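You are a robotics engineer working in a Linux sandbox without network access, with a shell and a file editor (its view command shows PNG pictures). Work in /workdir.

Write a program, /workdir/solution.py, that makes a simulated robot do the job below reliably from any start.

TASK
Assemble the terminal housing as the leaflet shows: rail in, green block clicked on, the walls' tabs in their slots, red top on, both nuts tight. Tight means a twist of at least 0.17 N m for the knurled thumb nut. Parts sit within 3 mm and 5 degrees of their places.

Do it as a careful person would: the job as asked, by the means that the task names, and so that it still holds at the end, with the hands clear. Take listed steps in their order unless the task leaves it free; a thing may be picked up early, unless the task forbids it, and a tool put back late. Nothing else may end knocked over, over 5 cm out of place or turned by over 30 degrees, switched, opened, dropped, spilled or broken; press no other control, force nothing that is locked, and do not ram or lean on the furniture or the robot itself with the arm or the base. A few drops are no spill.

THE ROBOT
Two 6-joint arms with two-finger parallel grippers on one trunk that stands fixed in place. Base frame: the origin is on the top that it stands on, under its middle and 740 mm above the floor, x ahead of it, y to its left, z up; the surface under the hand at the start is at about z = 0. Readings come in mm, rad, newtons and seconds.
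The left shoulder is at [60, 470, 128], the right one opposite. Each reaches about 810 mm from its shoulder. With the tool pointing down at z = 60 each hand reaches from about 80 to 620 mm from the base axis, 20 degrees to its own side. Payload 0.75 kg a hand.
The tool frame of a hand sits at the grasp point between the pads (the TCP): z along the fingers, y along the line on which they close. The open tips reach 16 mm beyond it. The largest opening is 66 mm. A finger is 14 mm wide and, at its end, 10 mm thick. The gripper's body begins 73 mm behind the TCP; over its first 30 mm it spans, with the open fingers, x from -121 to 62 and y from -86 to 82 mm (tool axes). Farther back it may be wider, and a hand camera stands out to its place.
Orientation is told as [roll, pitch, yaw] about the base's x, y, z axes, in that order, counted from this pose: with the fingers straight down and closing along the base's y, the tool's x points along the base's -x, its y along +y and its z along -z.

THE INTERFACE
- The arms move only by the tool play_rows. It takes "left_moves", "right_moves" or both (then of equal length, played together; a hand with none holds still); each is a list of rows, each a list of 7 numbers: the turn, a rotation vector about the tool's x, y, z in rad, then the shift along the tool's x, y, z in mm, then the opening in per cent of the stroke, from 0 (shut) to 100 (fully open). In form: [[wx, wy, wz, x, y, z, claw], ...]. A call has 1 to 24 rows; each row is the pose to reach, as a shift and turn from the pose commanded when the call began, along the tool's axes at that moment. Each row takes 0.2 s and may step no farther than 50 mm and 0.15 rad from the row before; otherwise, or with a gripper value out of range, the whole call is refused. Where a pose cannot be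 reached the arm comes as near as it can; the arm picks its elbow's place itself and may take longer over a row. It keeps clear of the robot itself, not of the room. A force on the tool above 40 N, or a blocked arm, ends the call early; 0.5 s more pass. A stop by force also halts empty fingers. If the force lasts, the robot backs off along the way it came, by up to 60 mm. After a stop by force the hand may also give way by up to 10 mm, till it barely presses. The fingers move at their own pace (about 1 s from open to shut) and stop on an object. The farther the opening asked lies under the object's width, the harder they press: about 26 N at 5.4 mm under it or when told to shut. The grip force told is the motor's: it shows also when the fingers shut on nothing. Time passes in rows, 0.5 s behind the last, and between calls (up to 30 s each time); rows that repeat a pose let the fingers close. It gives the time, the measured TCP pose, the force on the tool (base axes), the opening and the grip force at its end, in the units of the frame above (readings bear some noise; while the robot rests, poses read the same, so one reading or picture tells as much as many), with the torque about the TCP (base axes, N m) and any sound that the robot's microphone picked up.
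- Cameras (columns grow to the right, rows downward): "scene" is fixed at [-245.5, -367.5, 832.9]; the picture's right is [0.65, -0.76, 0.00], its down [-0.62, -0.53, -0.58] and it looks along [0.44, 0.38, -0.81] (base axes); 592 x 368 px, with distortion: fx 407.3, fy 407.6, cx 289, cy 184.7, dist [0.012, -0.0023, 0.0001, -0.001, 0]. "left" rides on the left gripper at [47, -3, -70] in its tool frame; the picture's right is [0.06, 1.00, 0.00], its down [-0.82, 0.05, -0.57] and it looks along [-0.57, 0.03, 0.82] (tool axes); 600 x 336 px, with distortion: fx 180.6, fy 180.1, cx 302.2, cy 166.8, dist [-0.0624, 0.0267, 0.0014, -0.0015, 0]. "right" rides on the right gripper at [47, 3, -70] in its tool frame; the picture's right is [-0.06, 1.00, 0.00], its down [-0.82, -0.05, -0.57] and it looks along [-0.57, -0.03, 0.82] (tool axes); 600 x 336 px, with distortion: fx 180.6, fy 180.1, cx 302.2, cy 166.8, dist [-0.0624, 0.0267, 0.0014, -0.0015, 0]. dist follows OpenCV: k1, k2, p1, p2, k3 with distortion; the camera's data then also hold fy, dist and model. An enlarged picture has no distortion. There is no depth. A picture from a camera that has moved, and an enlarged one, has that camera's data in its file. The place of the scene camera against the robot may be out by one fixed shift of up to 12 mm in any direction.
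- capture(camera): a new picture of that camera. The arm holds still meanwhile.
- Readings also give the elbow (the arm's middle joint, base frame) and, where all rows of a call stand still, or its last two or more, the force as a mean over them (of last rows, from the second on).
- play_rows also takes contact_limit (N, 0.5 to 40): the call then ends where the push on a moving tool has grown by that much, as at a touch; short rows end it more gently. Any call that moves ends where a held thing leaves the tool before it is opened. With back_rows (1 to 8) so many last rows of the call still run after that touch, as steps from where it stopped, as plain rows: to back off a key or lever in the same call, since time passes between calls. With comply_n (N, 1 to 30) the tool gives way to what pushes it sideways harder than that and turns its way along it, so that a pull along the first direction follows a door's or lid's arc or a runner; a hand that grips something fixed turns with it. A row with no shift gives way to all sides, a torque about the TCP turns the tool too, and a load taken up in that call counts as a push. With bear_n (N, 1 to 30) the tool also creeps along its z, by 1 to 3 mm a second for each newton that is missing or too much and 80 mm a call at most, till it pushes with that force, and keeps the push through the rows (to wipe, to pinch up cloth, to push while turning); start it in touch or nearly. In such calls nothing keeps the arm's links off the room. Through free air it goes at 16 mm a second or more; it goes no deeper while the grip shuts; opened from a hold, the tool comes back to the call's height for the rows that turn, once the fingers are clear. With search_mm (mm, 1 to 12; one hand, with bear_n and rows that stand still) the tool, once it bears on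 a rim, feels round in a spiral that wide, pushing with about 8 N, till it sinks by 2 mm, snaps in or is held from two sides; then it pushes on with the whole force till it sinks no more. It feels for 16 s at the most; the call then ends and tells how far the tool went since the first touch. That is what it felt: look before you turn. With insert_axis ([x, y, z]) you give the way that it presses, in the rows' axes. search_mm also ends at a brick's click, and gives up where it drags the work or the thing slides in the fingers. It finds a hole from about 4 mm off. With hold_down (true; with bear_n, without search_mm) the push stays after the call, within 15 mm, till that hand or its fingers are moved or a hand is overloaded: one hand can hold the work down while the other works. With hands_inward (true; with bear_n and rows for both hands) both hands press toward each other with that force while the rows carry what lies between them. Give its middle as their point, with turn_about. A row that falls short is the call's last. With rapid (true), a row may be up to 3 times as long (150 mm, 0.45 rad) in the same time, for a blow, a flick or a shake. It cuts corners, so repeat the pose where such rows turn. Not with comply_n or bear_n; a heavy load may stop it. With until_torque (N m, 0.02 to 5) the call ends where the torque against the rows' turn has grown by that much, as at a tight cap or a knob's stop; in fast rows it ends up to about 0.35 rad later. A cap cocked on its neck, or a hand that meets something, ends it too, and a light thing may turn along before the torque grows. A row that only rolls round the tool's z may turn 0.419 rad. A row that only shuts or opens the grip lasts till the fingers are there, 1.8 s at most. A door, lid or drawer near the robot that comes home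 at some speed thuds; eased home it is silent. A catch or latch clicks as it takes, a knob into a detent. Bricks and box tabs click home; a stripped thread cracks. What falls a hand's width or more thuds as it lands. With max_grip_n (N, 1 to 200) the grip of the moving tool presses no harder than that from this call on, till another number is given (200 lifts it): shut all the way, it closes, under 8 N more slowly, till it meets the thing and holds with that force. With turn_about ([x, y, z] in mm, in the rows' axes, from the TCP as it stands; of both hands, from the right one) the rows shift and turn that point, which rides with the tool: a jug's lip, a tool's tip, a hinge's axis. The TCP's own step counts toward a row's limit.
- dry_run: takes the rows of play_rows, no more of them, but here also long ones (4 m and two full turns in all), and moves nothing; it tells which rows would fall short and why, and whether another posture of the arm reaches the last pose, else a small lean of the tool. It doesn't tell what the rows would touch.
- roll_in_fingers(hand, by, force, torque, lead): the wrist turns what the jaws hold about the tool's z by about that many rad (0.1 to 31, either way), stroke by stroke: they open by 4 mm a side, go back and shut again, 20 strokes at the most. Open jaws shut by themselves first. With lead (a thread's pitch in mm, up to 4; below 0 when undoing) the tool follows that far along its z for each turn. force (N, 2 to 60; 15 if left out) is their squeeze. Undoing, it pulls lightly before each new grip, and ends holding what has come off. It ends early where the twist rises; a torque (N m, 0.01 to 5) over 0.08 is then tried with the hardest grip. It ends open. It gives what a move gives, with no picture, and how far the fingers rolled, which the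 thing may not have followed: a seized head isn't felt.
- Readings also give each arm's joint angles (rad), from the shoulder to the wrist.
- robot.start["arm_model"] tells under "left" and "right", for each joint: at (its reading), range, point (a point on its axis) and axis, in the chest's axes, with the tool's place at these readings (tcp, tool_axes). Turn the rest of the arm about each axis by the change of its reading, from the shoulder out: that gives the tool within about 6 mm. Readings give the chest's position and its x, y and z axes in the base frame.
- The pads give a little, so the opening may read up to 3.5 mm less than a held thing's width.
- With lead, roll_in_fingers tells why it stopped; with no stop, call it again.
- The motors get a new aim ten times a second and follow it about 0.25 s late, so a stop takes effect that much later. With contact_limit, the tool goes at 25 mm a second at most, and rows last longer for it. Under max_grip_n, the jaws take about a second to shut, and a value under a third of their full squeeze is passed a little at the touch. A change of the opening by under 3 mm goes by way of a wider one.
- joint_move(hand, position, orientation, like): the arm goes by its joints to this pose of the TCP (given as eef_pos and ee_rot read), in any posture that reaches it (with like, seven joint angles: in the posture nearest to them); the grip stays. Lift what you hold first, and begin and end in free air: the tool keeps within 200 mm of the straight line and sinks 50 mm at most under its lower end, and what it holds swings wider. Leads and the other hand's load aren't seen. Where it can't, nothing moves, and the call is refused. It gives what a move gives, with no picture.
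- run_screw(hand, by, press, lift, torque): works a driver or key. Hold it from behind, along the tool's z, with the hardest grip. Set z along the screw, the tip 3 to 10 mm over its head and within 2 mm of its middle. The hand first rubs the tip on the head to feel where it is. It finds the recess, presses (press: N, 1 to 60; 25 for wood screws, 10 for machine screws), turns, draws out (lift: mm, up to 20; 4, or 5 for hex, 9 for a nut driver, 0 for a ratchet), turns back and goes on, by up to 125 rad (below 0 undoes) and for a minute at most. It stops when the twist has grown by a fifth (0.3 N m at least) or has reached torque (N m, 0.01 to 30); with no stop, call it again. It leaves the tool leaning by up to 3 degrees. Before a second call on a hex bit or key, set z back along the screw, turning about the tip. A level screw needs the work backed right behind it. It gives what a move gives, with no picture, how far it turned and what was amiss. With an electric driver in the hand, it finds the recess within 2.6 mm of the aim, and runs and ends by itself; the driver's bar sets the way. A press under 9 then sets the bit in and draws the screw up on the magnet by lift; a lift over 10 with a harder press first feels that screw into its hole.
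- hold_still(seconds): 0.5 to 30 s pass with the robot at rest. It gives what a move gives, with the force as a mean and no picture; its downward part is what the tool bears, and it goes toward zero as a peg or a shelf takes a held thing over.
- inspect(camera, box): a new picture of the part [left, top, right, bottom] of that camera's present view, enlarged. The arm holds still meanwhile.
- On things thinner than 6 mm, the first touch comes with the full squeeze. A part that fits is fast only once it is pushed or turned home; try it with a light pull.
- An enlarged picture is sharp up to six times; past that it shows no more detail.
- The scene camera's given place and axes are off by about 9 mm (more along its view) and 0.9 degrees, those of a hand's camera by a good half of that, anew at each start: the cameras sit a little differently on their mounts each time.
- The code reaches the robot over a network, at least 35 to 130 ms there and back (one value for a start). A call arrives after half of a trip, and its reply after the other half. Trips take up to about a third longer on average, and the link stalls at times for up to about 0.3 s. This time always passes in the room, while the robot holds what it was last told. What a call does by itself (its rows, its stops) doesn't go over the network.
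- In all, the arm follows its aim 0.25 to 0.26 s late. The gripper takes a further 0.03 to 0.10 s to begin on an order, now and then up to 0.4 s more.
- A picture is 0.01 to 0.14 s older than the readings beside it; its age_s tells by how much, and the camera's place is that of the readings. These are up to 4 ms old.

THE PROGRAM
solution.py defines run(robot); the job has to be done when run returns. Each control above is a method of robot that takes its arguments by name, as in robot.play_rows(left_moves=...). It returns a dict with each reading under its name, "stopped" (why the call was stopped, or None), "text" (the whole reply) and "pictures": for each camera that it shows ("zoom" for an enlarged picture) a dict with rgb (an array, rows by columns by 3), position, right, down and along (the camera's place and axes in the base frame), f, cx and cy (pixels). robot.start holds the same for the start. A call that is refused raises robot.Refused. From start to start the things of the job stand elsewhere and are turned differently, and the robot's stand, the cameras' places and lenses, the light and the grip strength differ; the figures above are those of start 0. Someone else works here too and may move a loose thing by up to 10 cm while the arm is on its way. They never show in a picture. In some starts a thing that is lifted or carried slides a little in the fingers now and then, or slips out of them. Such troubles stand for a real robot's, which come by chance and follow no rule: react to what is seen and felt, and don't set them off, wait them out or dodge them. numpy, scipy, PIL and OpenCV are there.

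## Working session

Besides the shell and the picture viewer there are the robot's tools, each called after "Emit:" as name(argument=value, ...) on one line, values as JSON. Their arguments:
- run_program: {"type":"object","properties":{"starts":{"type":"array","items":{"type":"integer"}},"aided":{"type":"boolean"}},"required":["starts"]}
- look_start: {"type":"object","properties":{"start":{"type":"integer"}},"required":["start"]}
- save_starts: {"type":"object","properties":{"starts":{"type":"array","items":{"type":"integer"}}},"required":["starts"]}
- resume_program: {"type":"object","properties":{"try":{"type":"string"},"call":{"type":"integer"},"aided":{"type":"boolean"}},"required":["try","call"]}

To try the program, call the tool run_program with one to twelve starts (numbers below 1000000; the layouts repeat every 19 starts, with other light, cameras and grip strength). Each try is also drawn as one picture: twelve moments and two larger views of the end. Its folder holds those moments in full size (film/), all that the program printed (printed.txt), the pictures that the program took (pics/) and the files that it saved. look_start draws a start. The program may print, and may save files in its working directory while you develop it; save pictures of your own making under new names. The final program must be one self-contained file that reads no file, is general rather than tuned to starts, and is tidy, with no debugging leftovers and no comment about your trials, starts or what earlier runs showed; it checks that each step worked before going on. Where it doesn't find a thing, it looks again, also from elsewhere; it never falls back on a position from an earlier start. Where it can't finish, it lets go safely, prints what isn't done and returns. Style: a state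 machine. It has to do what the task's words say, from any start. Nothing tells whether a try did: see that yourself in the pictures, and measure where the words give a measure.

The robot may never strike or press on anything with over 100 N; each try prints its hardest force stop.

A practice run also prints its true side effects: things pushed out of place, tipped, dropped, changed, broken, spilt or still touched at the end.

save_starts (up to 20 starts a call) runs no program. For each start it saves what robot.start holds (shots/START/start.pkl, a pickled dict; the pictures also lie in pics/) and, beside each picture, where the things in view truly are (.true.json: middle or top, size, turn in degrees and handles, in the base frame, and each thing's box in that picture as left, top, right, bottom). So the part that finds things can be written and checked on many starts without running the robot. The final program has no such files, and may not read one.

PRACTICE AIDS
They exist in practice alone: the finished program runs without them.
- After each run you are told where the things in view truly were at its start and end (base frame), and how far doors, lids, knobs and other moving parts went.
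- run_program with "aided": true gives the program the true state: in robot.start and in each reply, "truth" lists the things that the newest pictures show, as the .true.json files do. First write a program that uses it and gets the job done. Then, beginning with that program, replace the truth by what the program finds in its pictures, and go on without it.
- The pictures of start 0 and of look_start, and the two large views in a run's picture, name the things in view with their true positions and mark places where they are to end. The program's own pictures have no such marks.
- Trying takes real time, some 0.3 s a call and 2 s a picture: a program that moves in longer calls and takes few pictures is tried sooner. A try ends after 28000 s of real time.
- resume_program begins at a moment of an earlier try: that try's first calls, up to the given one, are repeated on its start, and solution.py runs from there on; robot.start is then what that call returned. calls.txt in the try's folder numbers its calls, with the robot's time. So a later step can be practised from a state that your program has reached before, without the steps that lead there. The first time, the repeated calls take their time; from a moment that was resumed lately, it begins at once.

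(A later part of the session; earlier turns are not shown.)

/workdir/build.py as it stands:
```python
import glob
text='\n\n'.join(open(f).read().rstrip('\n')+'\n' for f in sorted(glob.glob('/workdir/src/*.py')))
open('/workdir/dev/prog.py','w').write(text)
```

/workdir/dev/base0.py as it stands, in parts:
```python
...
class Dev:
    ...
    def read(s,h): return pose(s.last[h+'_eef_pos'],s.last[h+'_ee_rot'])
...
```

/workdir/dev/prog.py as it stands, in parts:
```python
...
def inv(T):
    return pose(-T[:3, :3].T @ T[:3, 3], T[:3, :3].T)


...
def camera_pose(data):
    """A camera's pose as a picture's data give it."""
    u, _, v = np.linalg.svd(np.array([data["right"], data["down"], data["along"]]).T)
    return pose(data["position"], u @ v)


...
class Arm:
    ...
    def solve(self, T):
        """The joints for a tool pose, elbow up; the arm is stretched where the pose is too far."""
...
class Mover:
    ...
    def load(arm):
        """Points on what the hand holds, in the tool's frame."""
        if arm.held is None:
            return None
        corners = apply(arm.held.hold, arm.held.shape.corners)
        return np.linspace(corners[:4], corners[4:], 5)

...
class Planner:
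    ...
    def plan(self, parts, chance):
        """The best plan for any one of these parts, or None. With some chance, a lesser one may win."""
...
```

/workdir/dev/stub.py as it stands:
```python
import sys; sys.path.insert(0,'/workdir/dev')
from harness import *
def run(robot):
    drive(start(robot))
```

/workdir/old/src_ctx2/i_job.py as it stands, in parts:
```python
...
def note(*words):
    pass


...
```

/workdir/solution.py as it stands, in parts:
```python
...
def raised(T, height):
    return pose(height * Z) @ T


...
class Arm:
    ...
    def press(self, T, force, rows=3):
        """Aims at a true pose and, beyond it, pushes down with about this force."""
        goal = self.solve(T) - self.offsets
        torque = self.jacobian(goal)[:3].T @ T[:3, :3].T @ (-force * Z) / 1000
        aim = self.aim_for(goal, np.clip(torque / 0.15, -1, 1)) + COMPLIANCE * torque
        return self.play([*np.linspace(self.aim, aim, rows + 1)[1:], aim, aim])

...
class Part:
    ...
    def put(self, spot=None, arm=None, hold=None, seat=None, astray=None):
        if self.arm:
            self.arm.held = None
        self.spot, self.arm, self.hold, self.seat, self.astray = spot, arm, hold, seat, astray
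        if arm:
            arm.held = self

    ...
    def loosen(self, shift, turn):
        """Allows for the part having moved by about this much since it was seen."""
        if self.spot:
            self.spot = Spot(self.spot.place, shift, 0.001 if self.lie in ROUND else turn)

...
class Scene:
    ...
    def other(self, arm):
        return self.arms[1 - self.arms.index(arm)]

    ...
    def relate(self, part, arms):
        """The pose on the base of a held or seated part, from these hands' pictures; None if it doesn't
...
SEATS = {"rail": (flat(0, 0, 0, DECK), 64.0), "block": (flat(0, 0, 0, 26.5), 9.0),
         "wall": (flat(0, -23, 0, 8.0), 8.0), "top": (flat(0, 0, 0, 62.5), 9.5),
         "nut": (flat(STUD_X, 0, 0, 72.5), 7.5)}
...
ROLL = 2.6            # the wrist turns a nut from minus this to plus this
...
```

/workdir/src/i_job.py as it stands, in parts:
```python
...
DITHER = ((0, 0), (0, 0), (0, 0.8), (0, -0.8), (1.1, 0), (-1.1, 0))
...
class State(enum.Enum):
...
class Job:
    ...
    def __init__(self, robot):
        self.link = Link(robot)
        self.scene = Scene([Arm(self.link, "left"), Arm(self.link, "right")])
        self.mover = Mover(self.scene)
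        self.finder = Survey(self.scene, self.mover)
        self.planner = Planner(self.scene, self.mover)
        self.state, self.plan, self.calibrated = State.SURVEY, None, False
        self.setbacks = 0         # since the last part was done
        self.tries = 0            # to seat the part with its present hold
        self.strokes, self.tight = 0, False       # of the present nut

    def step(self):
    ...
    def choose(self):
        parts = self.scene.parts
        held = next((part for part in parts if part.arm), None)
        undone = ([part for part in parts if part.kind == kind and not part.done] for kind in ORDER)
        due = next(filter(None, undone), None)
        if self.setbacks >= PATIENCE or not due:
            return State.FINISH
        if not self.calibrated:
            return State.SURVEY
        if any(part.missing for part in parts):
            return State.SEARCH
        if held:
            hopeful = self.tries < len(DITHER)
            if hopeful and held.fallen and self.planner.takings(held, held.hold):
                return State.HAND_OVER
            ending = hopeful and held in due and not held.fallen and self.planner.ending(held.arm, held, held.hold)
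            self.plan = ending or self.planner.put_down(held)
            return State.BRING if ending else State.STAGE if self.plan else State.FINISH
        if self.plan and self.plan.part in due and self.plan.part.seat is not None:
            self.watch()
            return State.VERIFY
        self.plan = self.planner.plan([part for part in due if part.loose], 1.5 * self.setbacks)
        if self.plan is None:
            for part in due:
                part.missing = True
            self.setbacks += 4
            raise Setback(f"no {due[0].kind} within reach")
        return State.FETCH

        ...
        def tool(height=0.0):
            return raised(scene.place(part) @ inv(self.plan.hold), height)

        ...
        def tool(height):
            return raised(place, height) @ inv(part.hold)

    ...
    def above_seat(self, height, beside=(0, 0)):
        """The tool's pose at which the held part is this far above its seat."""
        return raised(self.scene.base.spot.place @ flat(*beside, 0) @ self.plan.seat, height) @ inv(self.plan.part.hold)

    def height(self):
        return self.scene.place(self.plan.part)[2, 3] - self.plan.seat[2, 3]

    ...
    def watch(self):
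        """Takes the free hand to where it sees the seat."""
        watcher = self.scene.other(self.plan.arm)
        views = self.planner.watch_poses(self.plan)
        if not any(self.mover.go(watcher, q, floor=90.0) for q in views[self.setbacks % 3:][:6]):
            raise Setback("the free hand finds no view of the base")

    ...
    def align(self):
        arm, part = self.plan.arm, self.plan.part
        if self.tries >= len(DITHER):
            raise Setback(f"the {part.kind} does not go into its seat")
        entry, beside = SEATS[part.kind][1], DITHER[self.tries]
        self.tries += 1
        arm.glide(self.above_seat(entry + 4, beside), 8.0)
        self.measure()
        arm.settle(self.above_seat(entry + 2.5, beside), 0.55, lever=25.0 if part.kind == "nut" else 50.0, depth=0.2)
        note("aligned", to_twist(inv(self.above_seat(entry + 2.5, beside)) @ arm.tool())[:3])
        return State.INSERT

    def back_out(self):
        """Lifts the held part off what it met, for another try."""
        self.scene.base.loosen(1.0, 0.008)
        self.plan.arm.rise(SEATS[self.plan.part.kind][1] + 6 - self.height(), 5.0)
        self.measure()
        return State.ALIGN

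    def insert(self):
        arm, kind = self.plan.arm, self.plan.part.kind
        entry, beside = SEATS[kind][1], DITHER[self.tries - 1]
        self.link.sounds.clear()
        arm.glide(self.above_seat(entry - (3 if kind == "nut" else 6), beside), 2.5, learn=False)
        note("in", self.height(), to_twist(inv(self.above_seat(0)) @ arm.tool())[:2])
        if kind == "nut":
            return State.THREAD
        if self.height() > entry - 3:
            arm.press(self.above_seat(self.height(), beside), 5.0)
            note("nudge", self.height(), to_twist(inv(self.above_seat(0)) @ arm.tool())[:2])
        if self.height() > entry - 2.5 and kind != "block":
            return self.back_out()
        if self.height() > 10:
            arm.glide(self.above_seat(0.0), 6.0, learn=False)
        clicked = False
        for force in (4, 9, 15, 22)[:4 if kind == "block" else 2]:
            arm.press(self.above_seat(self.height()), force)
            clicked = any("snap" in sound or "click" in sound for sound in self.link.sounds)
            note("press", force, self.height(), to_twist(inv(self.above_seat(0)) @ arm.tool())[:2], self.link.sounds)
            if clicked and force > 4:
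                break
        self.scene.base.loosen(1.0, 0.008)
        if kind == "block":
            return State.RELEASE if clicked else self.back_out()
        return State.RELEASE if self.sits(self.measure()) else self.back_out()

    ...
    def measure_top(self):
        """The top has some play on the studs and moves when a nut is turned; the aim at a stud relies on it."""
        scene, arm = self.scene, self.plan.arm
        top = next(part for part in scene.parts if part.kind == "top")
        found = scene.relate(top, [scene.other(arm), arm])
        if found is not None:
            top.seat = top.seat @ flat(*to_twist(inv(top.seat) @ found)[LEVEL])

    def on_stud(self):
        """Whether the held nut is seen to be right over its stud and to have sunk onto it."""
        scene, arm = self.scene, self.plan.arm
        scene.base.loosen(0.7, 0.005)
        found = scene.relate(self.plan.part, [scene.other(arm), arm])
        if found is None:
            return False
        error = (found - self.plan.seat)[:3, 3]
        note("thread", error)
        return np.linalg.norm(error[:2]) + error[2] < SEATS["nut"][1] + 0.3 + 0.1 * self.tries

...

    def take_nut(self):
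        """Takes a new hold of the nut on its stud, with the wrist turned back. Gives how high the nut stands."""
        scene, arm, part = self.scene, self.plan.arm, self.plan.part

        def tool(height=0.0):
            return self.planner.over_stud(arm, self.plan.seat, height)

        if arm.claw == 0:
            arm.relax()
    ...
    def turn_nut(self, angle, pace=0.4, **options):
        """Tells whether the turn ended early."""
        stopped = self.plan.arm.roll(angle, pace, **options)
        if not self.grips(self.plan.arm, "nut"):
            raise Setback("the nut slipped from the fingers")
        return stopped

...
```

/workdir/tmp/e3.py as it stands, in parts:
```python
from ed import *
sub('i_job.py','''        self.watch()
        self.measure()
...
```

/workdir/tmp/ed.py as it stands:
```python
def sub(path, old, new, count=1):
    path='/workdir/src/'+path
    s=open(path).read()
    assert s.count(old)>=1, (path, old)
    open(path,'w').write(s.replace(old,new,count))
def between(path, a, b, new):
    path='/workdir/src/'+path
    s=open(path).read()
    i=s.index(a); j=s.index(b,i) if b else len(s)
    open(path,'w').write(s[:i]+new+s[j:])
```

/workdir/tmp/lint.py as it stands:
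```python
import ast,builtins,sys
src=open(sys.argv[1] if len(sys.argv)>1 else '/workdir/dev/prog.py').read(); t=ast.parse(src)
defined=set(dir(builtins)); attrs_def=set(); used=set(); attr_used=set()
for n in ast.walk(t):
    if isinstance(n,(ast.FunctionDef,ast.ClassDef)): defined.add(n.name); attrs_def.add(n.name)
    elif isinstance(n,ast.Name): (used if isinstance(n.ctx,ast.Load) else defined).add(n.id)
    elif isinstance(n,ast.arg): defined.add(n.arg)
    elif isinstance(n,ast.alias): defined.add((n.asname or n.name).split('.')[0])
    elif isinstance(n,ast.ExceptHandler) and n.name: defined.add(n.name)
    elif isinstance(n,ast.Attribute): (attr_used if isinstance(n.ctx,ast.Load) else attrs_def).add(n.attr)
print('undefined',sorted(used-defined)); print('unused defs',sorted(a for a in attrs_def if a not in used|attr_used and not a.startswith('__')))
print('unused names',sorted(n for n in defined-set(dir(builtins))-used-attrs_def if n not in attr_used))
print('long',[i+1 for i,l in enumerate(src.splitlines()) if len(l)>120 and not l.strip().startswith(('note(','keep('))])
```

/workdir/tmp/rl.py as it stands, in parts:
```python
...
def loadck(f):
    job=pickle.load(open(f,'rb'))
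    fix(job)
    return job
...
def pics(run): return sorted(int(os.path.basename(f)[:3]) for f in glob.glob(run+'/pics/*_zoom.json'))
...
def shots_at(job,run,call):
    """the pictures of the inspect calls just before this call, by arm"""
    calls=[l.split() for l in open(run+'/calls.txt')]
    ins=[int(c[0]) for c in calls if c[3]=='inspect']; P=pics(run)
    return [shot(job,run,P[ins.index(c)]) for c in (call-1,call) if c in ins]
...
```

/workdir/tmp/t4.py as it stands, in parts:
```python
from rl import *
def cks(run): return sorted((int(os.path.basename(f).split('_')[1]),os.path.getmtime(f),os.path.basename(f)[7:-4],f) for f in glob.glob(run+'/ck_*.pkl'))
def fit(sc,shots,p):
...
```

```bash
cd /workdir && cat > tmp/th.py <<'E'
import glob,re,sys,numpy as np
for f in sorted(glob.glob('/workdir/runs/0[34]*/notes.txt')):
    L=open(f).read().splitlines(); out=[]; cur=None
    for i,l in enumerate(L):
        w=l.split()
        if len(w)>2 and w[1]=='in': h=w[2]
        if l.endswith('== THREAD'): cur=[f'{w[0]}:in {h}']; continue
        if cur is not None and w[1]=='relate': sh=re.findall(r'\[(.*?)\]',l)[1].split()[0]
        if cur is not None and w[1]=='thread':
            e=np.array(re.findall(r'\[(.*?)\]',l)[0].split(),float); cur.append('%.1f+%.1f%s'%(np.linalg.norm(e[:2]),e[2],'*' if float(sh)==0 else ''))
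        if cur is not None and w[1]=='==':
            nxt=next((x.split()[2] for x in L[i:i+25] if x.split()[1]=='stroke'),'?') if w[2]=='SCREW' else w[2][:3]
            out.append(' '.join(cur[1:])+' >'+nxt); cur=None
    if out: print(f.split('/')[3][:3]+'/'+f.split('/')[3][9:],' | '.join(out))
E
python3 tmp/th.py
```

```text
030/10 1.0+7.1 >ALI | 0.9+7.1 >ALI | 0.5+6.9 0.4+6.2* >5.95
030/8 1.0+6.3 0.9+6.1* >5.46 | 0.6+6.7 1.1+5.3 >5.72
030/9 0.5+6.5 0.6+5.9* >5.87 | 0.5+6.5 1.1+5.8* >5.58
031/11 0.3+6.5 0.3+5.3* >5.77 | 0.1+6.0 0.6+5.4* >5.34
032/10 0.6+6.1 0.8+3.9* >5.19
033/12 0.9+6.2 0.5+5.5* >5.59 | 0.7+6.1 0.4+5.6* >5.72
033/14 0.5+6.5 0.8+5.0* >5.93 | 1.2+6.1 1.0+6.0* >5.84
033/16 1.6+6.3 1.4+6.4* >6.15 | 2.2+5.4 1.6+5.9* >5.61
033/17 1.2+6.2 1.1+6.3* >5.27 | 1.7+7.5 >ALI | 1.3+7.6 >ALI | 1.6+7.6 >ALI | 1.5+7.8 >ALI | 1.4+7.6 >REC | 2.2+8.1 >ALI | 2.0+7.8 >ALI | 1.8+7.9 >ALI | 0.6+8.8 >ALI | 1.8+7.8 >ALI | 2.9+8.7 >ALI | 0.7+5.9 1.1+5.4 >7.29
035/125 0.8+6.2 0.6+5.9* >5.56 | 1.3+6.2 0.3+6.6* >5.95
035/131 0.8+6.1 0.5+5.8* >5.26 | 0.5+5.9 1.4+6.5* >5.43
037/129 0.7+6.9 1.1+6.2* >5.82 | 0.6+6.2 0.9+5.6* >6.82
037/134 0.5+6.2 0.7+6.2* >5.64 | 0.6+5.8 1.1+4.9 >6.67
038/133 1.5+5.9 1.1+5.5* >5.81 | 1.1+6.0 1.4+5.4* >5.58
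038/134 0.4+6.2 0.7+5.9* >5.74 | 0.2+6.1 0.6+5.3 >6.46
042/130 1.3+6.1 1.4+6.8* >ALI | 1.1+6.3 0.8+6.9* >5.68 | 1.1+7.3 >ALI | 1.5+7.4 >ALI | 1.2+7.4 >ALI | 1.7+7.3 >ALI | 1.2+6.3 0.9+6.9* >5.66
042/149 1.1+6.2 0.9+6.6* >5.58 | 1.1+6.5 1.1+6.5* >5.83
```

```bash
cd /workdir && n=$(grep -n "verified top" runs/042_start130/notes.txt | cut -d: -f1); tail -n +$n runs/042_start130/notes.txt | grep "aligned\| in \|thread\|relate top\|settled\|hold \|FETCH\|relate nut 1" | awk '/thread/{c++} {print}' | cut -c1-130 | awk '$1<470 || ($1>540 && $1<650)' | head -120
```

```text
312 == FETCH nut right 4.80 stage
322    settled 0.62 2
326 hold nut 0.93 [0.5 0.2 -1.0 0.3 -0.2 -0.0]
330 hold nut 0.98 [-0.1 0.1 -0.0 -0.0 0.3 0.0]
334 == FETCH nut left 0.78 
348    settled 0.74 5
351 hold nut 0.98 [0.6 -0.0 -0.9 0.0 -0.2 0.0]
357 relate top 1 [81.5 0.0] [99.3 95.8] [0.7 0.1 0.2 0.0 0.1 -0.1] base [-0.4 0.3 -0.0]
359 relate nut 1 [88.8 73.9] [100.0 100.0] [1.5 -1.2 -0.7 -0.1 -0.5 0.0] base [-0.5 0.5 -0.1]
362 relate nut 1 [89.3 74.5] [100.0 99.6] [0.2 0.0 -0.2 -0.0 -0.5 -0.0] base [-0.1 0.0 -0.0]
362    settled 0.34 0
362 aligned [-0.1 -0.2 1.1]
363 in 6.62 [0.8 -0.5]
366 relate nut 1 [88.9 71.2] [100.0 99.7] [1.9 -1.0 -0.5 -0.3 -0.8 0.0] base [-0.3 0.1 -0.0]
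366 thread [0.9 -1.0 6.1]
369 relate nut 1 [89.2 72.4] [0.0 100.0] [0.2 -0.7 1.1 -0.3 -0.6 -0.2] base [0.1 0.2 0.1]
369 thread [0.1 -1.4 6.8]
373 relate nut 1 [87.8 72.4] [100.0 100.0] [1.6 -0.7 0.1 -0.3 -0.6 0.1] base [-0.2 -0.2 -0.1]
376 relate nut 1 [88.7 74.8] [100.0 100.0] [0.1 0.1 -0.0 -0.3 -0.7 0.0] base [0.1 -0.1 -0.0]
381    settled 0.51 5
381 aligned [-0.4 0.2 0.8]
382 in 6.25 [0.1 -0.2]
385 relate nut 1 [89.2 69.0] [100.0 100.0] [0.9 -0.7 0.0 -0.2 -0.6 0.2] base [-0.3 0.2 -0.2]
385 thread [0.7 -0.8 6.3]
388 relate nut 1 [89.3 60.5] [0.0 100.0] [0.0 -0.8 1.6 -0.3 -0.9 0.1] base [-0.7 0.1 -0.1]
388 thread [0.0 -0.8 6.9]
393 relate nut 1 [89.1 74.0] [100.0 100.0] [0.3 -0.4 0.2 -0.1 -0.1 -0.0] base [-0.6 0.0 -0.0]
394    settled 0.54 0
402 relate nut 1 [88.6 69.2] [100.0 100.0] [0.4 -0.4 -0.8 -0.1 -0.0 -0.0] base [0.0 -0.0 -0.0]
402    settled 0.66 0
410 relate nut 1 [88.6 63.7] [100.0 100.0] [0.3 -0.4 -0.8 -0.1 -0.1 0.0] base [0.2 -0.1 0.0]
413    settled 0.83 3
421 relate nut 1 [89.1 62.6] [100.0 100.0] [0.3 -0.3 -0.8 -0.1 -0.1 -0.0] base [0.2 -0.2 -0.1]
423    settled 0.52 2
431 relate nut 1 [88.5 70.0] [100.0 99.5] [0.4 -0.4 -0.9 -0.1 -0.1 0.0] base [-0.1 0.3 0.0]
431    settled 0.80 0
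439 relate nut 1 [88.8 67.4] [100.0 100.0] [0.3 -0.4 -0.8 -0.1 -0.1 0.0] base [-0.1 0.0 0.0]
442    settled 0.81 3
469 relate nut 1 [89.0 67.4] [100.0 100.0] [0.4 -0.4 -0.9 -0.1 -0.1 -0.0] base [-0.2 0.1 0.0]
541    settled 0.39 1
541 aligned [-0.1 -0.3 0.6]
542 in 7.13 [1.1 -0.5]
545 relate nut 1 [95.5 100.0] [100.0 99.4] [-0.2 -0.3 0.3 -1.6 0.1 0.0] base [0.3 -0.1 -0.0]
545 thread [-1.1 0.1 7.3]
548 relate nut 1 [95.6 97.0] [77.9 100.0] [0.2 -2.3 -0.1 3.3 -0.4 -0.0] base [-0.5 0.1 0.0]
551 relate nut 1 [96.2 97.6] [89.4 100.0] [0.3 1.1 0.1 3.4 -0.4 0.1] base [0.0 -0.2 -0.0]
552    settled 0.23 1
552 aligned [-0.2 0.1 -0.4]
553 in 7.53 [0.6 -0.8]
556 relate nut 1 [96.5 91.3] [100.0 100.0] [0.3 0.8 -0.1 3.0 -0.5 0.1] base [0.0 -0.3 -0.1]
556 thread [-1.4 0.5 7.4]
559 relate nut 1 [96.6 98.2] [100.0 100.0] [0.1 -0.3 -0.2 2.1 -0.3 -0.2] base [-0.4 0.2 0.3]
562 relate nut 1 [95.9 86.5] [100.0 100.0] [0.0 0.6 0.2 2.2 -0.3 0.1] base [0.0 -0.1 0.0]
567    settled 0.33 5
567 aligned [-0.3 -0.1 -0.4]
568 in 7.59 [0.6 0.3]
571 relate nut 1 [95.7 99.0] [100.0 100.0] [0.2 0.5 -0.2 2.0 -0.5 0.0] base [-0.1 -0.3 0.0]
571 thread [-0.7 1.0 7.4]
574 relate nut 1 [95.7 97.0] [100.0 100.0] [-0.5 -1.0 -0.0 -0.3 -0.2 -0.2] base [-0.2 0.4 0.3]
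577 relate nut 1 [95.6 95.2] [100.0 100.0] [0.2 -0.0 0.1 -0.2 -0.1 0.0] base [-0.0 -0.1 0.0]
577    settled 0.42 0
577 aligned [0.1 -0.4 0.2]
578 in 7.32 [0.8 -1.5]
581 relate nut 1 [95.3 100.0] [100.0 98.4] [-0.1 -0.3 -0.1 -0.4 -0.2 -0.0] base [0.0 0.0 0.0]
581 thread [-1.5 -0.8 7.3]
584 relate nut 1 [95.9 97.0] [100.0 100.0] [1.0 -1.1 -0.0 -1.5 0.1 0.2] base [-0.8 -0.5 -0.2]
587 relate nut 1 [95.9 92.5] [100.0 100.0] [0.4 -0.5 0.1 -1.5 -0.0 0.1] base [-0.2 -0.2 -0.0]
592    settled 0.47 5
592 aligned [0.1 -0.4 -0.6]
593 in 6.41 [0.4 0.8]
596 relate nut 1 [96.1 97.0] [100.0 98.3] [-0.6 -1.7 -0.1 -0.7 0.1 -0.2] base [-0.2 0.4 0.2]
596 thread [1.0 -0.7 6.3]
599 relate nut 1 [96.3 95.8] [0.0 100.0] [-0.8 0.4 1.5 -0.6 0.1 -0.3] base [0.1 0.2 0.3]
599 thread [0.5 -0.7 6.9]
604 relate nut 1 [95.5 85.1] [100.0 98.2] [0.1 -1.0 0.2 0.0 0.1 0.0] base [-0.1 -0.0 -0.2]
605    settled 0.77 0
613 relate nut 1 [95.1 100.0] [100.0 98.0] [0.1 -0.9 -0.7 0.0 0.1 0.0] base [-0.3 -0.1 -0.2]
614    settled 0.88 1
622 relate nut 1 [95.1 85.2] [100.0 98.4] [0.1 -0.9 -0.8 -0.0 0.1 0.0] base [-0.0 -0.2 -0.1]
622    settled 0.41 0
630 relate nut 1 [95.0 100.0] [100.0 98.8] [0.1 -0.9 -0.8 -0.0 0.0 -0.0] base [-0.2 -0.1 -0.1]
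630    settled 0.54 0
638 relate nut 1 [95.1 100.0] [100.0 98.9] [0.2 -1.0 -0.9 -0.0 0.1 0.0] base [0.1 0.0 -0.1]
638    settled 0.78 0
646 relate nut 1 [96.0 100.0] [100.0 99.5] [0.1 -0.9 -0.8 0.0 0.1 0.0] base [-0.2 -0.4 -0.1]
646    settled 0.68 0
```

```bash
cd /workdir && cat > tmp/th2.py <<'E'
import glob,re,sys,numpy as np
for f in sorted(glob.glob('/workdir/runs/0[34]*/notes.txt')):
    L=open(f).read().splitlines(); out=[]; cur=None
    for i,l in enumerate(L):
        w=l.split()
        if l.endswith('== THREAD'): cur=[]; continue
        if cur is not None and w[1]=='relate': dz=float(re.findall(r'\[(.*?)\]',l)[2].split()[2])
        if cur is not None and w[1]=='thread':
            e=np.array(re.findall(r'\[(.*?)\]',l)[0].split(),float); cur.append(e[2]-dz)
        if cur is not None and w[1]=='==':
            out.append('%.1f'%cur[0]+(' sank %.1f'%(cur[0]-cur[1]) if len(cur)>1 else '') if cur else '-'); cur=None
    if out: print(f.split('/')[3][:3]+'/'+f.split('/')[3][9:],' | '.join(out))
E
python3 tmp/th2.py
```

```text
030/10 7.2 | 7.1 | 6.8 sank 1.0
030/8 6.3 sank 1.5 | 6.8 sank 1.0
030/9 6.4 sank 0.9 | 5.9 sank 0.9
031/11 6.5 sank 0.8 | 6.0 sank 1.8
032/10 6.1 sank 1.3
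033/12 6.3 sank 0.3 | 6.0 sank -0.3
033/14 6.6 sank 2.3 | 6.0 sank 1.3
033/16 6.3 sank 1.1 | 5.3 sank 1.3
033/17 6.2 sank 1.1 | 7.8 | 7.5 | 7.5 | 7.8 | 7.5 | 8.1 | 8.1 | 7.8 | 8.7 | 7.6 | 8.8 | 6.1 sank 0.7
035/125 6.4 sank 1.3 | 6.4 sank 1.6
035/131 6.1 sank 1.7 | 6.7 sank 1.2
037/129 7.1 sank 1.3 | 6.3 sank 0.5
037/134 5.8 sank 1.1 | 6.2 sank 0.7
038/133 6.2 sank 1.9 | 6.2 sank 1.6
038/134 6.3 sank 1.2 | 6.2 sank 1.0
042/130 6.6 sank 0.4 | 6.3 sank 0.6 | 7.0 | 7.5 | 7.6 | 7.4 | 6.4 sank 0.6
042/149 6.3 sank 0.9 | 6.3 sank 1.2
```

```bash
cd /workdir/tmp && cat > th3.py <<'E'
from rl import *
def cks(run): return sorted((int(os.path.basename(f).split('_')[1]),os.path.getmtime(f),os.path.basename(f)[7:-4],f) for f in glob.glob(run+'/ck_*.pkl'))
for run in sorted(glob.glob('../runs/03[0-8]_*')+glob.glob('../runs/042*')):
    C=cks(run); out=[]
    if not C: continue
    ins=[int(l.split()[0]) for l in open(run+'/calls.txt') if l.split()[3]=='inspect']; P=pics(run)
    if len(P)!=len(ins): continue
    for (c0,_,s0,f0),(c1,_,s1,f1) in zip(C,C[1:]):
        if s0=='THREAD':
            job=loadck(f0); arm=job.plan.arm; hs=[]
            for c in [c for c in ins if c0<c<=c1][1::2][:2]:
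                d=json.load(open(f'{run}/pics/{P[ins.index(c)]:03d}_zoom.json'))
                q=arm.solve(camera_pose(d)@inv(arm.given_mount))
                hs.append((arm.tool(q)@job.plan.part.hold)[2,3]-job.plan.seat[2,3])
            out.append('in %.1f pressed %.1f'%(job.height(),hs[0])+(' sank %.2f'%(hs[0]-hs[1]) if s1=='SCREW' else ' x'))
    if out: print(run[8:11]+'/'+run[17:],' | '.join(out))
E
python3 th3.py
```

```text
030/10 in 7.2 pressed 7.0 x | in 7.1 pressed 7.2 x | in 6.9 pressed 6.5 sank 0.74
030/8 in 6.2 pressed 6.0 sank 0.65 | in 6.7 pressed 6.7 sank 1.20
030/9 in 6.5 pressed 6.1 sank 0.85 | in 5.8 pressed 5.8 sank 1.03
033/12 in 6.4 pressed 6.6 sank 1.07 | in 6.0 pressed 6.0 sank 0.85
033/14 in 6.7 pressed 7.0 sank 1.06 | in 6.2 pressed 5.9 sank 0.83
033/16 in 6.4 pressed 6.3 sank 0.82 | in 5.3 pressed 5.4 sank 0.73
033/17 in 6.2 pressed 6.1 sank 0.95 | in 7.9 pressed 7.5 x | in 7.6 pressed 7.5 x | in 7.5 pressed 7.3 x | in 7.8 pressed 7.5 x | in 7.5 pressed 7.3 x | in 8.1 pressed 8.0 x | in 9.3 pressed 7.9 x | in 7.9 pressed 7.8 x | in 8.8 pressed 8.7 x | in 7.7 pressed 7.6 x | in 8.8 pressed 8.6 x | in 6.1 pressed 6.0 sank 0.74
035/125 in 6.4 pressed 6.3 sank 0.99 | in 6.5 pressed 6.4 sank 1.33
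035/131 in 6.1 pressed 5.8 sank 0.93 | in 6.8 pressed 6.7 sank 1.02
037/129 in 7.0 pressed 7.0 sank 0.77 | in 6.3 pressed 6.4 sank 0.79
037/134 in 5.9 pressed 5.9 sank 0.99 | in 6.2 pressed 6.1 sank 0.41
038/133 in 6.2 pressed 6.5 sank 0.93 | in 6.2 pressed 6.3 sank 0.92
038/134 in 6.3 pressed 6.2 sank 0.83 | in 6.1 pressed 6.5 sank 0.87
042/130 in 6.6 pressed 6.5 x | in 6.2 pressed 6.2 sank 1.16 | in 7.1 pressed 7.0 x | in 7.5 pressed 7.4 x | in 7.6 pressed 7.6 x | in 7.3 pressed 7.3 x | in 6.4 pressed 6.6 sank 1.20
042/149 in 6.5 pressed 6.4 sank 1.02 | in 6.3 pressed 6.4 sank 0.82
```

```bash
cd /workdir/tmp && cat > e4.py <<'E'
from ed import *
between('i_job.py','    def on_stud(self):','    def take_nut(self):','''    def on_stud(self, leeway):
        """Whether the held nut is seen to be right over its stud and to have sunk onto it. Where it
        has missed, the next try allows for that."""
        scene, arm = self.scene, self.plan.arm
        scene.base.loosen(0.7, 0.005)
        found = scene.relate(self.plan.part, [scene.other(arm), arm])
        if found is None:
            return False
        error = (found - self.plan.seat)[:3, 3]
        note("thread", error, leeway, self.lead)
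        if np.linalg.norm(error[:2]) + error[2] < SEATS["nut"][1] + leeway:
            return True
        self.lead = np.clip(self.lead - 0.6 * (error[:2] - DITHER[self.tries - 1]), -1.3, 1.3)
        return False

    def thread(self):
        """Gives the nut a first turn, and keeps hold of it till it is known to stay on its stud."""
        arm, part, leeway = self.plan.arm, self.plan.part, 0.3 + 0.1 * self.tries
        arm.press(self.above_seat(self.height()), 4.0)
        if not self.on_stud(leeway):
            return self.back_out()
        before = self.height()
        self.turn_nut(ROLL - arm.aim[5], until_torque=0.2)
        drawn_down = before - self.height() > 0.3
        note("sank", before - self.height())
        if not self.on_stud(leeway + 2.0 * drawn_down):
            self.turn_nut(-ROLL - 0.2 - arm.aim[5])
            return self.back_out()
        part.put(seat=raised(self.plan.seat, SEATS["nut"][1] - 2))
        self.strokes, self.tight = 0, False
        return State.SCREW

''')
sub('i_job.py','''        entry, beside = SEATS[part.kind][1], DITHER[self.tries]
''','''        entry, beside = SEATS[part.kind][1], self.lead + DITHER[self.tries]
''')
sub('i_job.py','''        entry, beside = SEATS[kind][1], DITHER[self.tries - 1]
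''','''        entry, beside = SEATS[kind][1], self.lead + DITHER[self.tries - 1]
''')
sub('i_job.py','''        self.strokes, self.tight = 0, False       # of the present nut
''','''        self.lead = np.zeros(2)   # how far beside the seat to aim, to make up for misses
        self.strokes, self.tight = 0, False       # of the present nut
''')
sub('i_job.py','''        self.watch()
        if part.kind == "nut":
            self.measure_top()
''','''        self.watch()
        self.lead = np.zeros(2)
        if part.kind == "nut":
            self.measure_top()
''')
E
python3 e4.py && cd .. && python3 build.py && python3 tmp/lint.py && cp dev/stub.py solution.py
```

```text
undefined []
unused defs ['align', 'choose', 'fetch', 'finish', 'hand_over', 'insert', 'recover', 'release', 'run', 'screw', 'survey', 'thread', 'tighten', 'verify']
unused names ['words']
long []
```

Emit:
run_program(starts=[130,149,17,111,92,36], aided=true)

```text
start 130: the program ran to its end; ended at 1143 s after 663 calls; force stops 0; side effects: none; picture: runs/043_start130/film.png
truly, at the start (base frame, mm): slotted housing base middle [326.0, 124.0, 40.0], turned 140.0 degrees; top hat rail middle [569.0, -254.0, 10.0], turned -152.0 degrees; bent housing wall middle [499.0, 147.0, 32.0], turned 99.0 degrees; bent housing wall middle [331.0, 337.0, 32.0], turned -78.0 degrees; housing top middle [148.0, -248.0, 15.0], turned 98.0 degrees; terminal block middle [384.0, -92.0, 16.0], turned -151.0 degrees; knurled thumb nut middle [292.0, -80.0, 8.0], turned -122.0 degrees; knurled thumb nut middle [461.0, -72.0, 8.0], turned -58.0 degrees; housing leaflet middle [660.0, 52.0, 133.0], turned -88.0 degrees
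truly, at the end (base frame, mm): slotted housing base middle [327.0, 123.0, 40.0], turned 140.0 degrees; top hat rail middle [327.0, 124.0, 26.0], turned -40.0 degrees; bent housing wall middle [341.0, 141.0, 40.0], turned 140.0 degrees; bent housing wall middle [313.0, 105.0, 40.0], turned -40.0 degrees; housing top middle [326.0, 123.0, 78.0], turned 140.0 degrees; terminal block middle [327.0, 124.0, 42.0], turned -40.0 degrees; knurled thumb nut middle [369.0, 88.0, 80.0], turned -21.0 degrees; knurled thumb nut middle [285.0, 158.0, 80.0], turned 66.0 degrees
STAGE: stopped in row 1 (right hand): the held thing left the tool; the commanded pose is now the measured one
The rail slipped from the right hand.
A nut is turned with 0.30 N m.
A nut is turned with 0.26 N m.
The housing is assembled and both nuts are tight.

start 149: the program ran to its end; ended at 1160 s after 587 calls; force stops 0; side effects: none; picture: runs/043_start149/film.png
truly, at the start (base frame, mm): slotted housing base middle [326.0, 124.0, 40.0], turned 140.0 degrees; top hat rail middle [569.0, -254.0, 10.0], turned -152.0 degrees; bent housing wall middle [499.0, 147.0, 32.0], turned 99.0 degrees; bent housing wall middle [331.0, 337.0, 32.0], turned -78.0 degrees; housing top middle [148.0, -248.0, 15.0], turned 98.0 degrees; terminal block middle [384.0, -92.0, 16.0], turned -151.0 degrees; knurled thumb nut middle [292.0, -80.0, 8.0], turned -122.0 degrees; knurled thumb nut middle [461.0, -72.0, 8.0], turned -58.0 degrees; housing leaflet middle [660.0, 52.0, 133.0], turned -88.0 degrees
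truly, at the end (base frame, mm): slotted housing base middle [326.0, 124.0, 40.0], turned 140.0 degrees; top hat rail middle [326.0, 125.0, 26.0], turned -40.0 degrees; bent housing wall middle [340.0, 141.0, 40.0], turned 140.0 degrees; bent housing wall middle [312.0, 106.0, 40.0], turned -40.0 degrees; housing top middle [325.0, 124.0, 78.0], turned 140.0 degrees; terminal block middle [326.0, 125.0, 42.0], turned -40.0 degrees; knurled thumb nut middle [46.0, 37.0, 11.0], turned -147.0 degrees; knurled thumb nut middle [284.0, 159.0, 80.0], turned -175.0 degrees
FETCH: stopped in row 9 (left hand): the held thing left the tool; the commanded pose is now the measured one
The nut slipped from the left hand.
FETCH: stopped in row 11 (left hand): the held thing left the tool; the commanded pose is now the measured one
The nut slipped from the left hand.
A nut is turned with 0.33 N m.
CHOOSE: no nut within reach
CHOOSE: no nut within reach
CHOOSE: no nut within reach
Not done: nut

start 17: the program ran to its end; ended at 1039 s after 581 calls; force stops 0; side effects: none; picture: runs/043_start17/film.png
truly, at the start (base frame, mm): slotted housing base middle [193.0, 2.0, 40.0], turned -88.0 degrees; top hat rail middle [230.0, -245.0, 10.0], turned 161.0 degrees; bent housing wall middle [94.0, 209.0, 32.0], turned 140.0 degrees; bent housing wall middle [301.0, 197.0, 32.0], turned -167.0 degrees; housing top middle [28.0, -189.0, 15.0], turned -171.0 degrees; terminal block middle [203.0, -126.0, 16.0], turned 179.0 degrees; knurled thumb nut middle [373.0, 126.0, 8.0], turned 102.0 degrees; knurled thumb nut middle [360.0, 67.0, 8.0], turned -171.0 degrees; housing leaflet middle [508.0, -87.0, 133.0], turned -91.0 degrees
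truly, at the end (base frame, mm): slotted housing base middle [193.0, 7.0, 40.0], turned -88.0 degrees; top hat rail middle [193.0, 7.0, 26.0], turned -88.0 degrees; bent housing wall middle [215.0, 8.0, 40.0], turned 92.0 degrees; bent housing wall middle [170.0, 7.0, 40.0], turned -87.0 degrees; housing top middle [192.0, 6.0, 78.0], turned 92.0 degrees; terminal block middle [193.0, 7.0, 42.0], turned -88.0 degrees; knurled thumb nut middle [191.0, 62.0, 80.0], turned 73.0 degrees; knurled thumb nut middle [195.0, -48.0, 80.0], turned -59.0 degrees; housing leaflet middle [508.0, -87.0, 133.0], turned -91.0 degrees
FETCH: stopped in row 9 (right hand): the held thing left the tool; the commanded pose is now the measured one
The top slipped from the right hand.
FETCH: the nut is not where it was
A nut is turned with 0.32 N m.
A nut is turned with 0.29 N m.
The housing is assembled and both nuts are tight.

start 111: the program ran to its end; ended at 1066 s after 603 calls; force stops 0; side effects: none; picture: runs/043_start111/film.png
truly, at the start (base frame, mm): slotted housing base middle [326.0, 124.0, 40.0], turned 140.0 degrees; top hat rail middle [569.0, -254.0, 10.0], turned -152.0 degrees; bent housing wall middle [499.0, 147.0, 32.0], turned 99.0 degrees; bent housing wall middle [331.0, 337.0, 32.0], turned -78.0 degrees; housing top middle [148.0, -248.0, 15.0], turned 98.0 degrees; terminal block middle [384.0, -92.0, 16.0], turned -151.0 degrees; knurled thumb nut middle [292.0, -80.0, 8.0], turned -122.0 degrees; knurled thumb nut middle [461.0, -72.0, 8.0], turned -58.0 degrees; housing leaflet middle [660.0, 52.0, 133.0], turned -88.0 degrees
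truly, at the end (base frame, mm): slotted housing base middle [327.0, 123.0, 40.0], turned 140.0 degrees; top hat rail middle [326.0, 124.0, 26.0], turned -40.0 degrees; bent housing wall middle [341.0, 141.0, 40.0], turned 140.0 degrees; bent housing wall middle [311.0, 106.0, 40.0], turned -40.0 degrees; housing top middle [325.0, 123.0, 78.0], turned 140.0 degrees; terminal block middle [326.0, 124.0, 42.0], turned 140.0 degrees; knurled thumb nut middle [369.0, 87.0, 80.0], turned -2.0 degrees; knurled thumb nut middle [285.0, 158.0, 80.0], turned 63.0 degrees
FETCH: the block is not where it was
A nut is turned with 0.33 N m.
A nut is turned with 0.30 N m.
The housing is assembled and both nuts are tight.

start 92: the program ran to its end; ended at 1123 s after 645 calls; force stops 0; side effects: none; picture: runs/043_start92/film.png
truly, at the start (base frame, mm): slotted housing base middle [326.0, 124.0, 40.0], turned 140.0 degrees; top hat rail middle [569.0, -254.0, 10.0], turned -152.0 degrees; bent housing wall middle [499.0, 147.0, 32.0], turned 99.0 degrees; bent housing wall middle [331.0, 337.0, 32.0], turned -78.0 degrees; housing top middle [148.0, -248.0, 15.0], turned 98.0 degrees; terminal block middle [384.0, -92.0, 16.0], turned -151.0 degrees; knurled thumb nut middle [292.0, -80.0, 8.0], turned -122.0 degrees; knurled thumb nut middle [461.0, -72.0, 8.0], turned -58.0 degrees; housing leaflet middle [660.0, 52.0, 133.0], turned -88.0 degrees
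truly, at the end (base frame, mm): slotted housing base middle [327.0, 124.0, 40.0], turned 140.0 degrees; top hat rail middle [327.0, 124.0, 26.0], turned 140.0 degrees; bent housing wall middle [341.0, 142.0, 40.0], turned 140.0 degrees; bent housing wall middle [312.0, 107.0, 40.0], turned -40.0 degrees; housing top middle [325.0, 124.0, 78.0], turned 140.0 degrees; terminal block middle [327.0, 124.0, 42.0], turned -40.0 degrees; knurled thumb nut middle [369.0, 89.0, 80.0], turned -7.0 degrees; knurled thumb nut middle [284.0, 159.0, 80.0], turned 104.0 degrees
FETCH: the rail is not where it was
A nut is turned with 0.28 N m.
A nut is turned with 0.29 N m.
The housing is assembled and both nuts are tight.

start 36: the program ran to its end; ended at 966 s after 557 calls; force stops 0; side effects: none; picture: runs/043_start36/film.png
truly, at the start (base frame, mm): slotted housing base middle [193.0, 2.0, 40.0], turned -88.0 degrees; top hat rail middle [229.0, -245.0, 10.0], turned 161.0 degrees; bent housing wall middle [94.0, 209.0, 32.0], turned 140.0 degrees; bent housing wall middle [301.0, 196.0, 32.0], turned -167.0 degrees; housing top middle [28.0, -189.0, 15.0], turned -171.0 degrees; terminal block middle [203.0, -126.0, 16.0], turned 179.0 degrees; knurled thumb nut middle [373.0, 125.0, 8.0], turned 102.0 degrees; knurled thumb nut middle [360.0, 67.0, 8.0], turned -171.0 degrees; housing leaflet middle [508.0, -87.0, 133.0], turned -91.0 degrees
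truly, at the end (base frame, mm): slotted housing base middle [194.0, 2.0, 40.0], turned -89.0 degrees; top hat rail middle [194.0, 1.0, 26.0], turned -89.0 degrees; bent housing wall middle [217.0, 3.0, 40.0], turned 91.0 degrees; bent housing wall middle [171.0, 1.0, 40.0], turned -88.0 degrees; housing top middle [194.0, 1.0, 78.0], turned -89.0 degrees; terminal block middle [194.0, 1.0, 42.0], turned -89.0 degrees; knurled thumb nut middle [195.0, -53.0, 80.0], turned -158.0 degrees; knurled thumb nut middle [193.0, 57.0, 80.0], turned -57.0 degrees; housing leaflet middle [508.0, -87.0, 133.0], turned -91.0 degrees
A nut is turned with 0.33 N m.
A nut is turned with 0.40 N m.
The housing is assembled and both nuts are tight.
```

```bash
cd /workdir && cp old/solution_039.py solution.py; for r in runs/043_*; do echo "$r"; grep " thread \| sank \|!!\| tighten " $r/notes.txt | cut -c1-110 | tr '\n' ';'; echo; done
```

```text
runs/043_start111
121 !! FETCH the block is not where it was;341 thread [0.7 -0.6 5.9] 0.40 [0.0 0.0];342 sank 1.20;344 thread [0.2 -0.8 5.8] 2.40 [0.0 0.0];435 tighten 0.07 [0.17 0.24 0.26 0.24] 0.33 21.20;492 thread [1.1 -1.0 6.2] 0.40 [0.0 0.0];493 sank 0.79;495 thread [0.8 -1.1 6.0] 2.40 [0.0 0.0];594 tighten 0.08 [0.16 0.16 0.14 0.21 0.17 0.27 0.26 0.26] 0.30 21.60;
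runs/043_start130
71 !! STAGE stopped in row 1 (right hand): the held thing left the tool; the commanded pose is now the measure;398 thread [0.9 -0.8 6.1] 0.40 [0.0 0.0];399 sank 0.99;401 thread [0.4 -1.0 6.4] 2.40 [0.0 0.0];493 tighten 0.07 [0.19 0.18 0.21 0.24 0.30 0.23] 0.25 21.60;554 thread [1.1 -1.2 6.2] 0.40 [0.0 0.0];555 sank 0.80;557 thread [0.6 -0.8 6.7] 2.40 [0.0 0.0];654 tighten 0.08 [0.18 0.20 0.24 0.23 0.26] 0.26 21.20;
runs/043_start149
331 !! FETCH stopped in row 9 (left hand): the held thing left the tool; the commanded pose is now the measure;386 !! FETCH stopped in row 11 (left hand): the held thing left the tool; the commanded pose is now the measur;456 thread [0.2 -0.7 6.1] 0.40 [0.0 0.0];457 sank 1.11;459 thread [-0.0 -0.6 6.1] 2.40 [0.0 0.0];552 tighten 0.10 [0.24 0.25 0.21 0.26] 0.33 21.70;558 !! CHOOSE no nut within reach;569 !! CHOOSE no nut within reach;581 !! CHOOSE no nut within reach;
runs/043_start17
236 !! FETCH stopped in row 9 (right hand): the held thing left the tool; the commanded pose is now the measur;286 !! FETCH the nut is not where it was;328 thread [-0.8 0.3 6.5] 0.40 [0.0 0.0];329 sank 0.89;331 thread [-1.0 0.1 6.6] 2.40 [0.0 0.0];425 tighten 0.09 [0.18 0.20 0.24 0.27 0.25] 0.32 21.40;464 thread [-3.0 -0.5 8.2] 0.40 [0.0 0.0];476 thread [1.5 -0.7 8.3] 0.50 [1.3 0.3];494 thread [-0.7 0.6 7.2] 0.60 [0.4 0.7];495 sank 1.01;497 thread [-0.6 -0.3 6.2] 2.60 [0.4 0.7];573 tighten 0.09 [0.28 0.27 0.29] 0.29 22.60;
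runs/043_start36
270 thread [-0.4 0.7 6.5] 0.40 [0.0 0.0];271 sank 1.00;273 thread [-0.9 -0.1 7.3] 2.40 [0.0 0.0];393 tighten 0.10 [0.25 0.29 0.29] 0.33 21.30;432 thread [-0.3 0.4 7.0] 0.40 [0.0 0.0];433 sank 1.01;435 thread [-0.6 -0.6 6.3] 2.40 [0.0 0.0];548 tighten 0.10 [0.30 0.33] 0.40 21.50;
runs/043_start92
67 !! FETCH the rail is not where it was;371 thread [0.8 -1.0 5.7] 0.40 [0.0 0.0];372 sank 0.79;374 thread [-0.1 -1.1 6.3] 2.40 [0.0 0.0];474 tighten 0.08 [0.16 0.12 0.18 0.19 0.23 0.23 0.28] 0.28 21.30;533 thread [0.9 -0.9 6.0] 0.40 [0.0 0.0];534 sank 0.91;536 thread [0.0 -0.6 6.7] 2.40 [0.0 0.0];636 tighten 0.09 [0.13 0.15 0.11 0.13 0.10 0.16 0.24 0.21 0.23 0.26] 0.29 21.30;
```

```bash
cd /workdir; ls; ls old | tail -8; cmp solution.py old/solution_039.py && echo same; wc -l src/*.py solution.py; ls runs | tail -15
```

```text
build.py
dev
head.txt
old
pics
release.py
runs
shots
solution.py
src
start0
tmp
solution_022.py
solution_034.py
solution_039.py
src_ctx2
src_ctx3
src_ctx5
same
   124 src/a_geom.py
   342 src/b_vision.py
   160 src/c_parts.py
   254 src/d_arm.py
   329 src/e_scene.py
   142 src/f_motion.py
   361 src/g_survey.py
   224 src/h_plan.py
   509 src/i_job.py
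  2425 solution.py
  4870 total
039_start144
040_start145
041_start146
041_start147
041_start148
041_start149
041_start150
042_start130
042_start149
043_start111
043_start130
043_start149
043_start17
043_start36
043_start92
```

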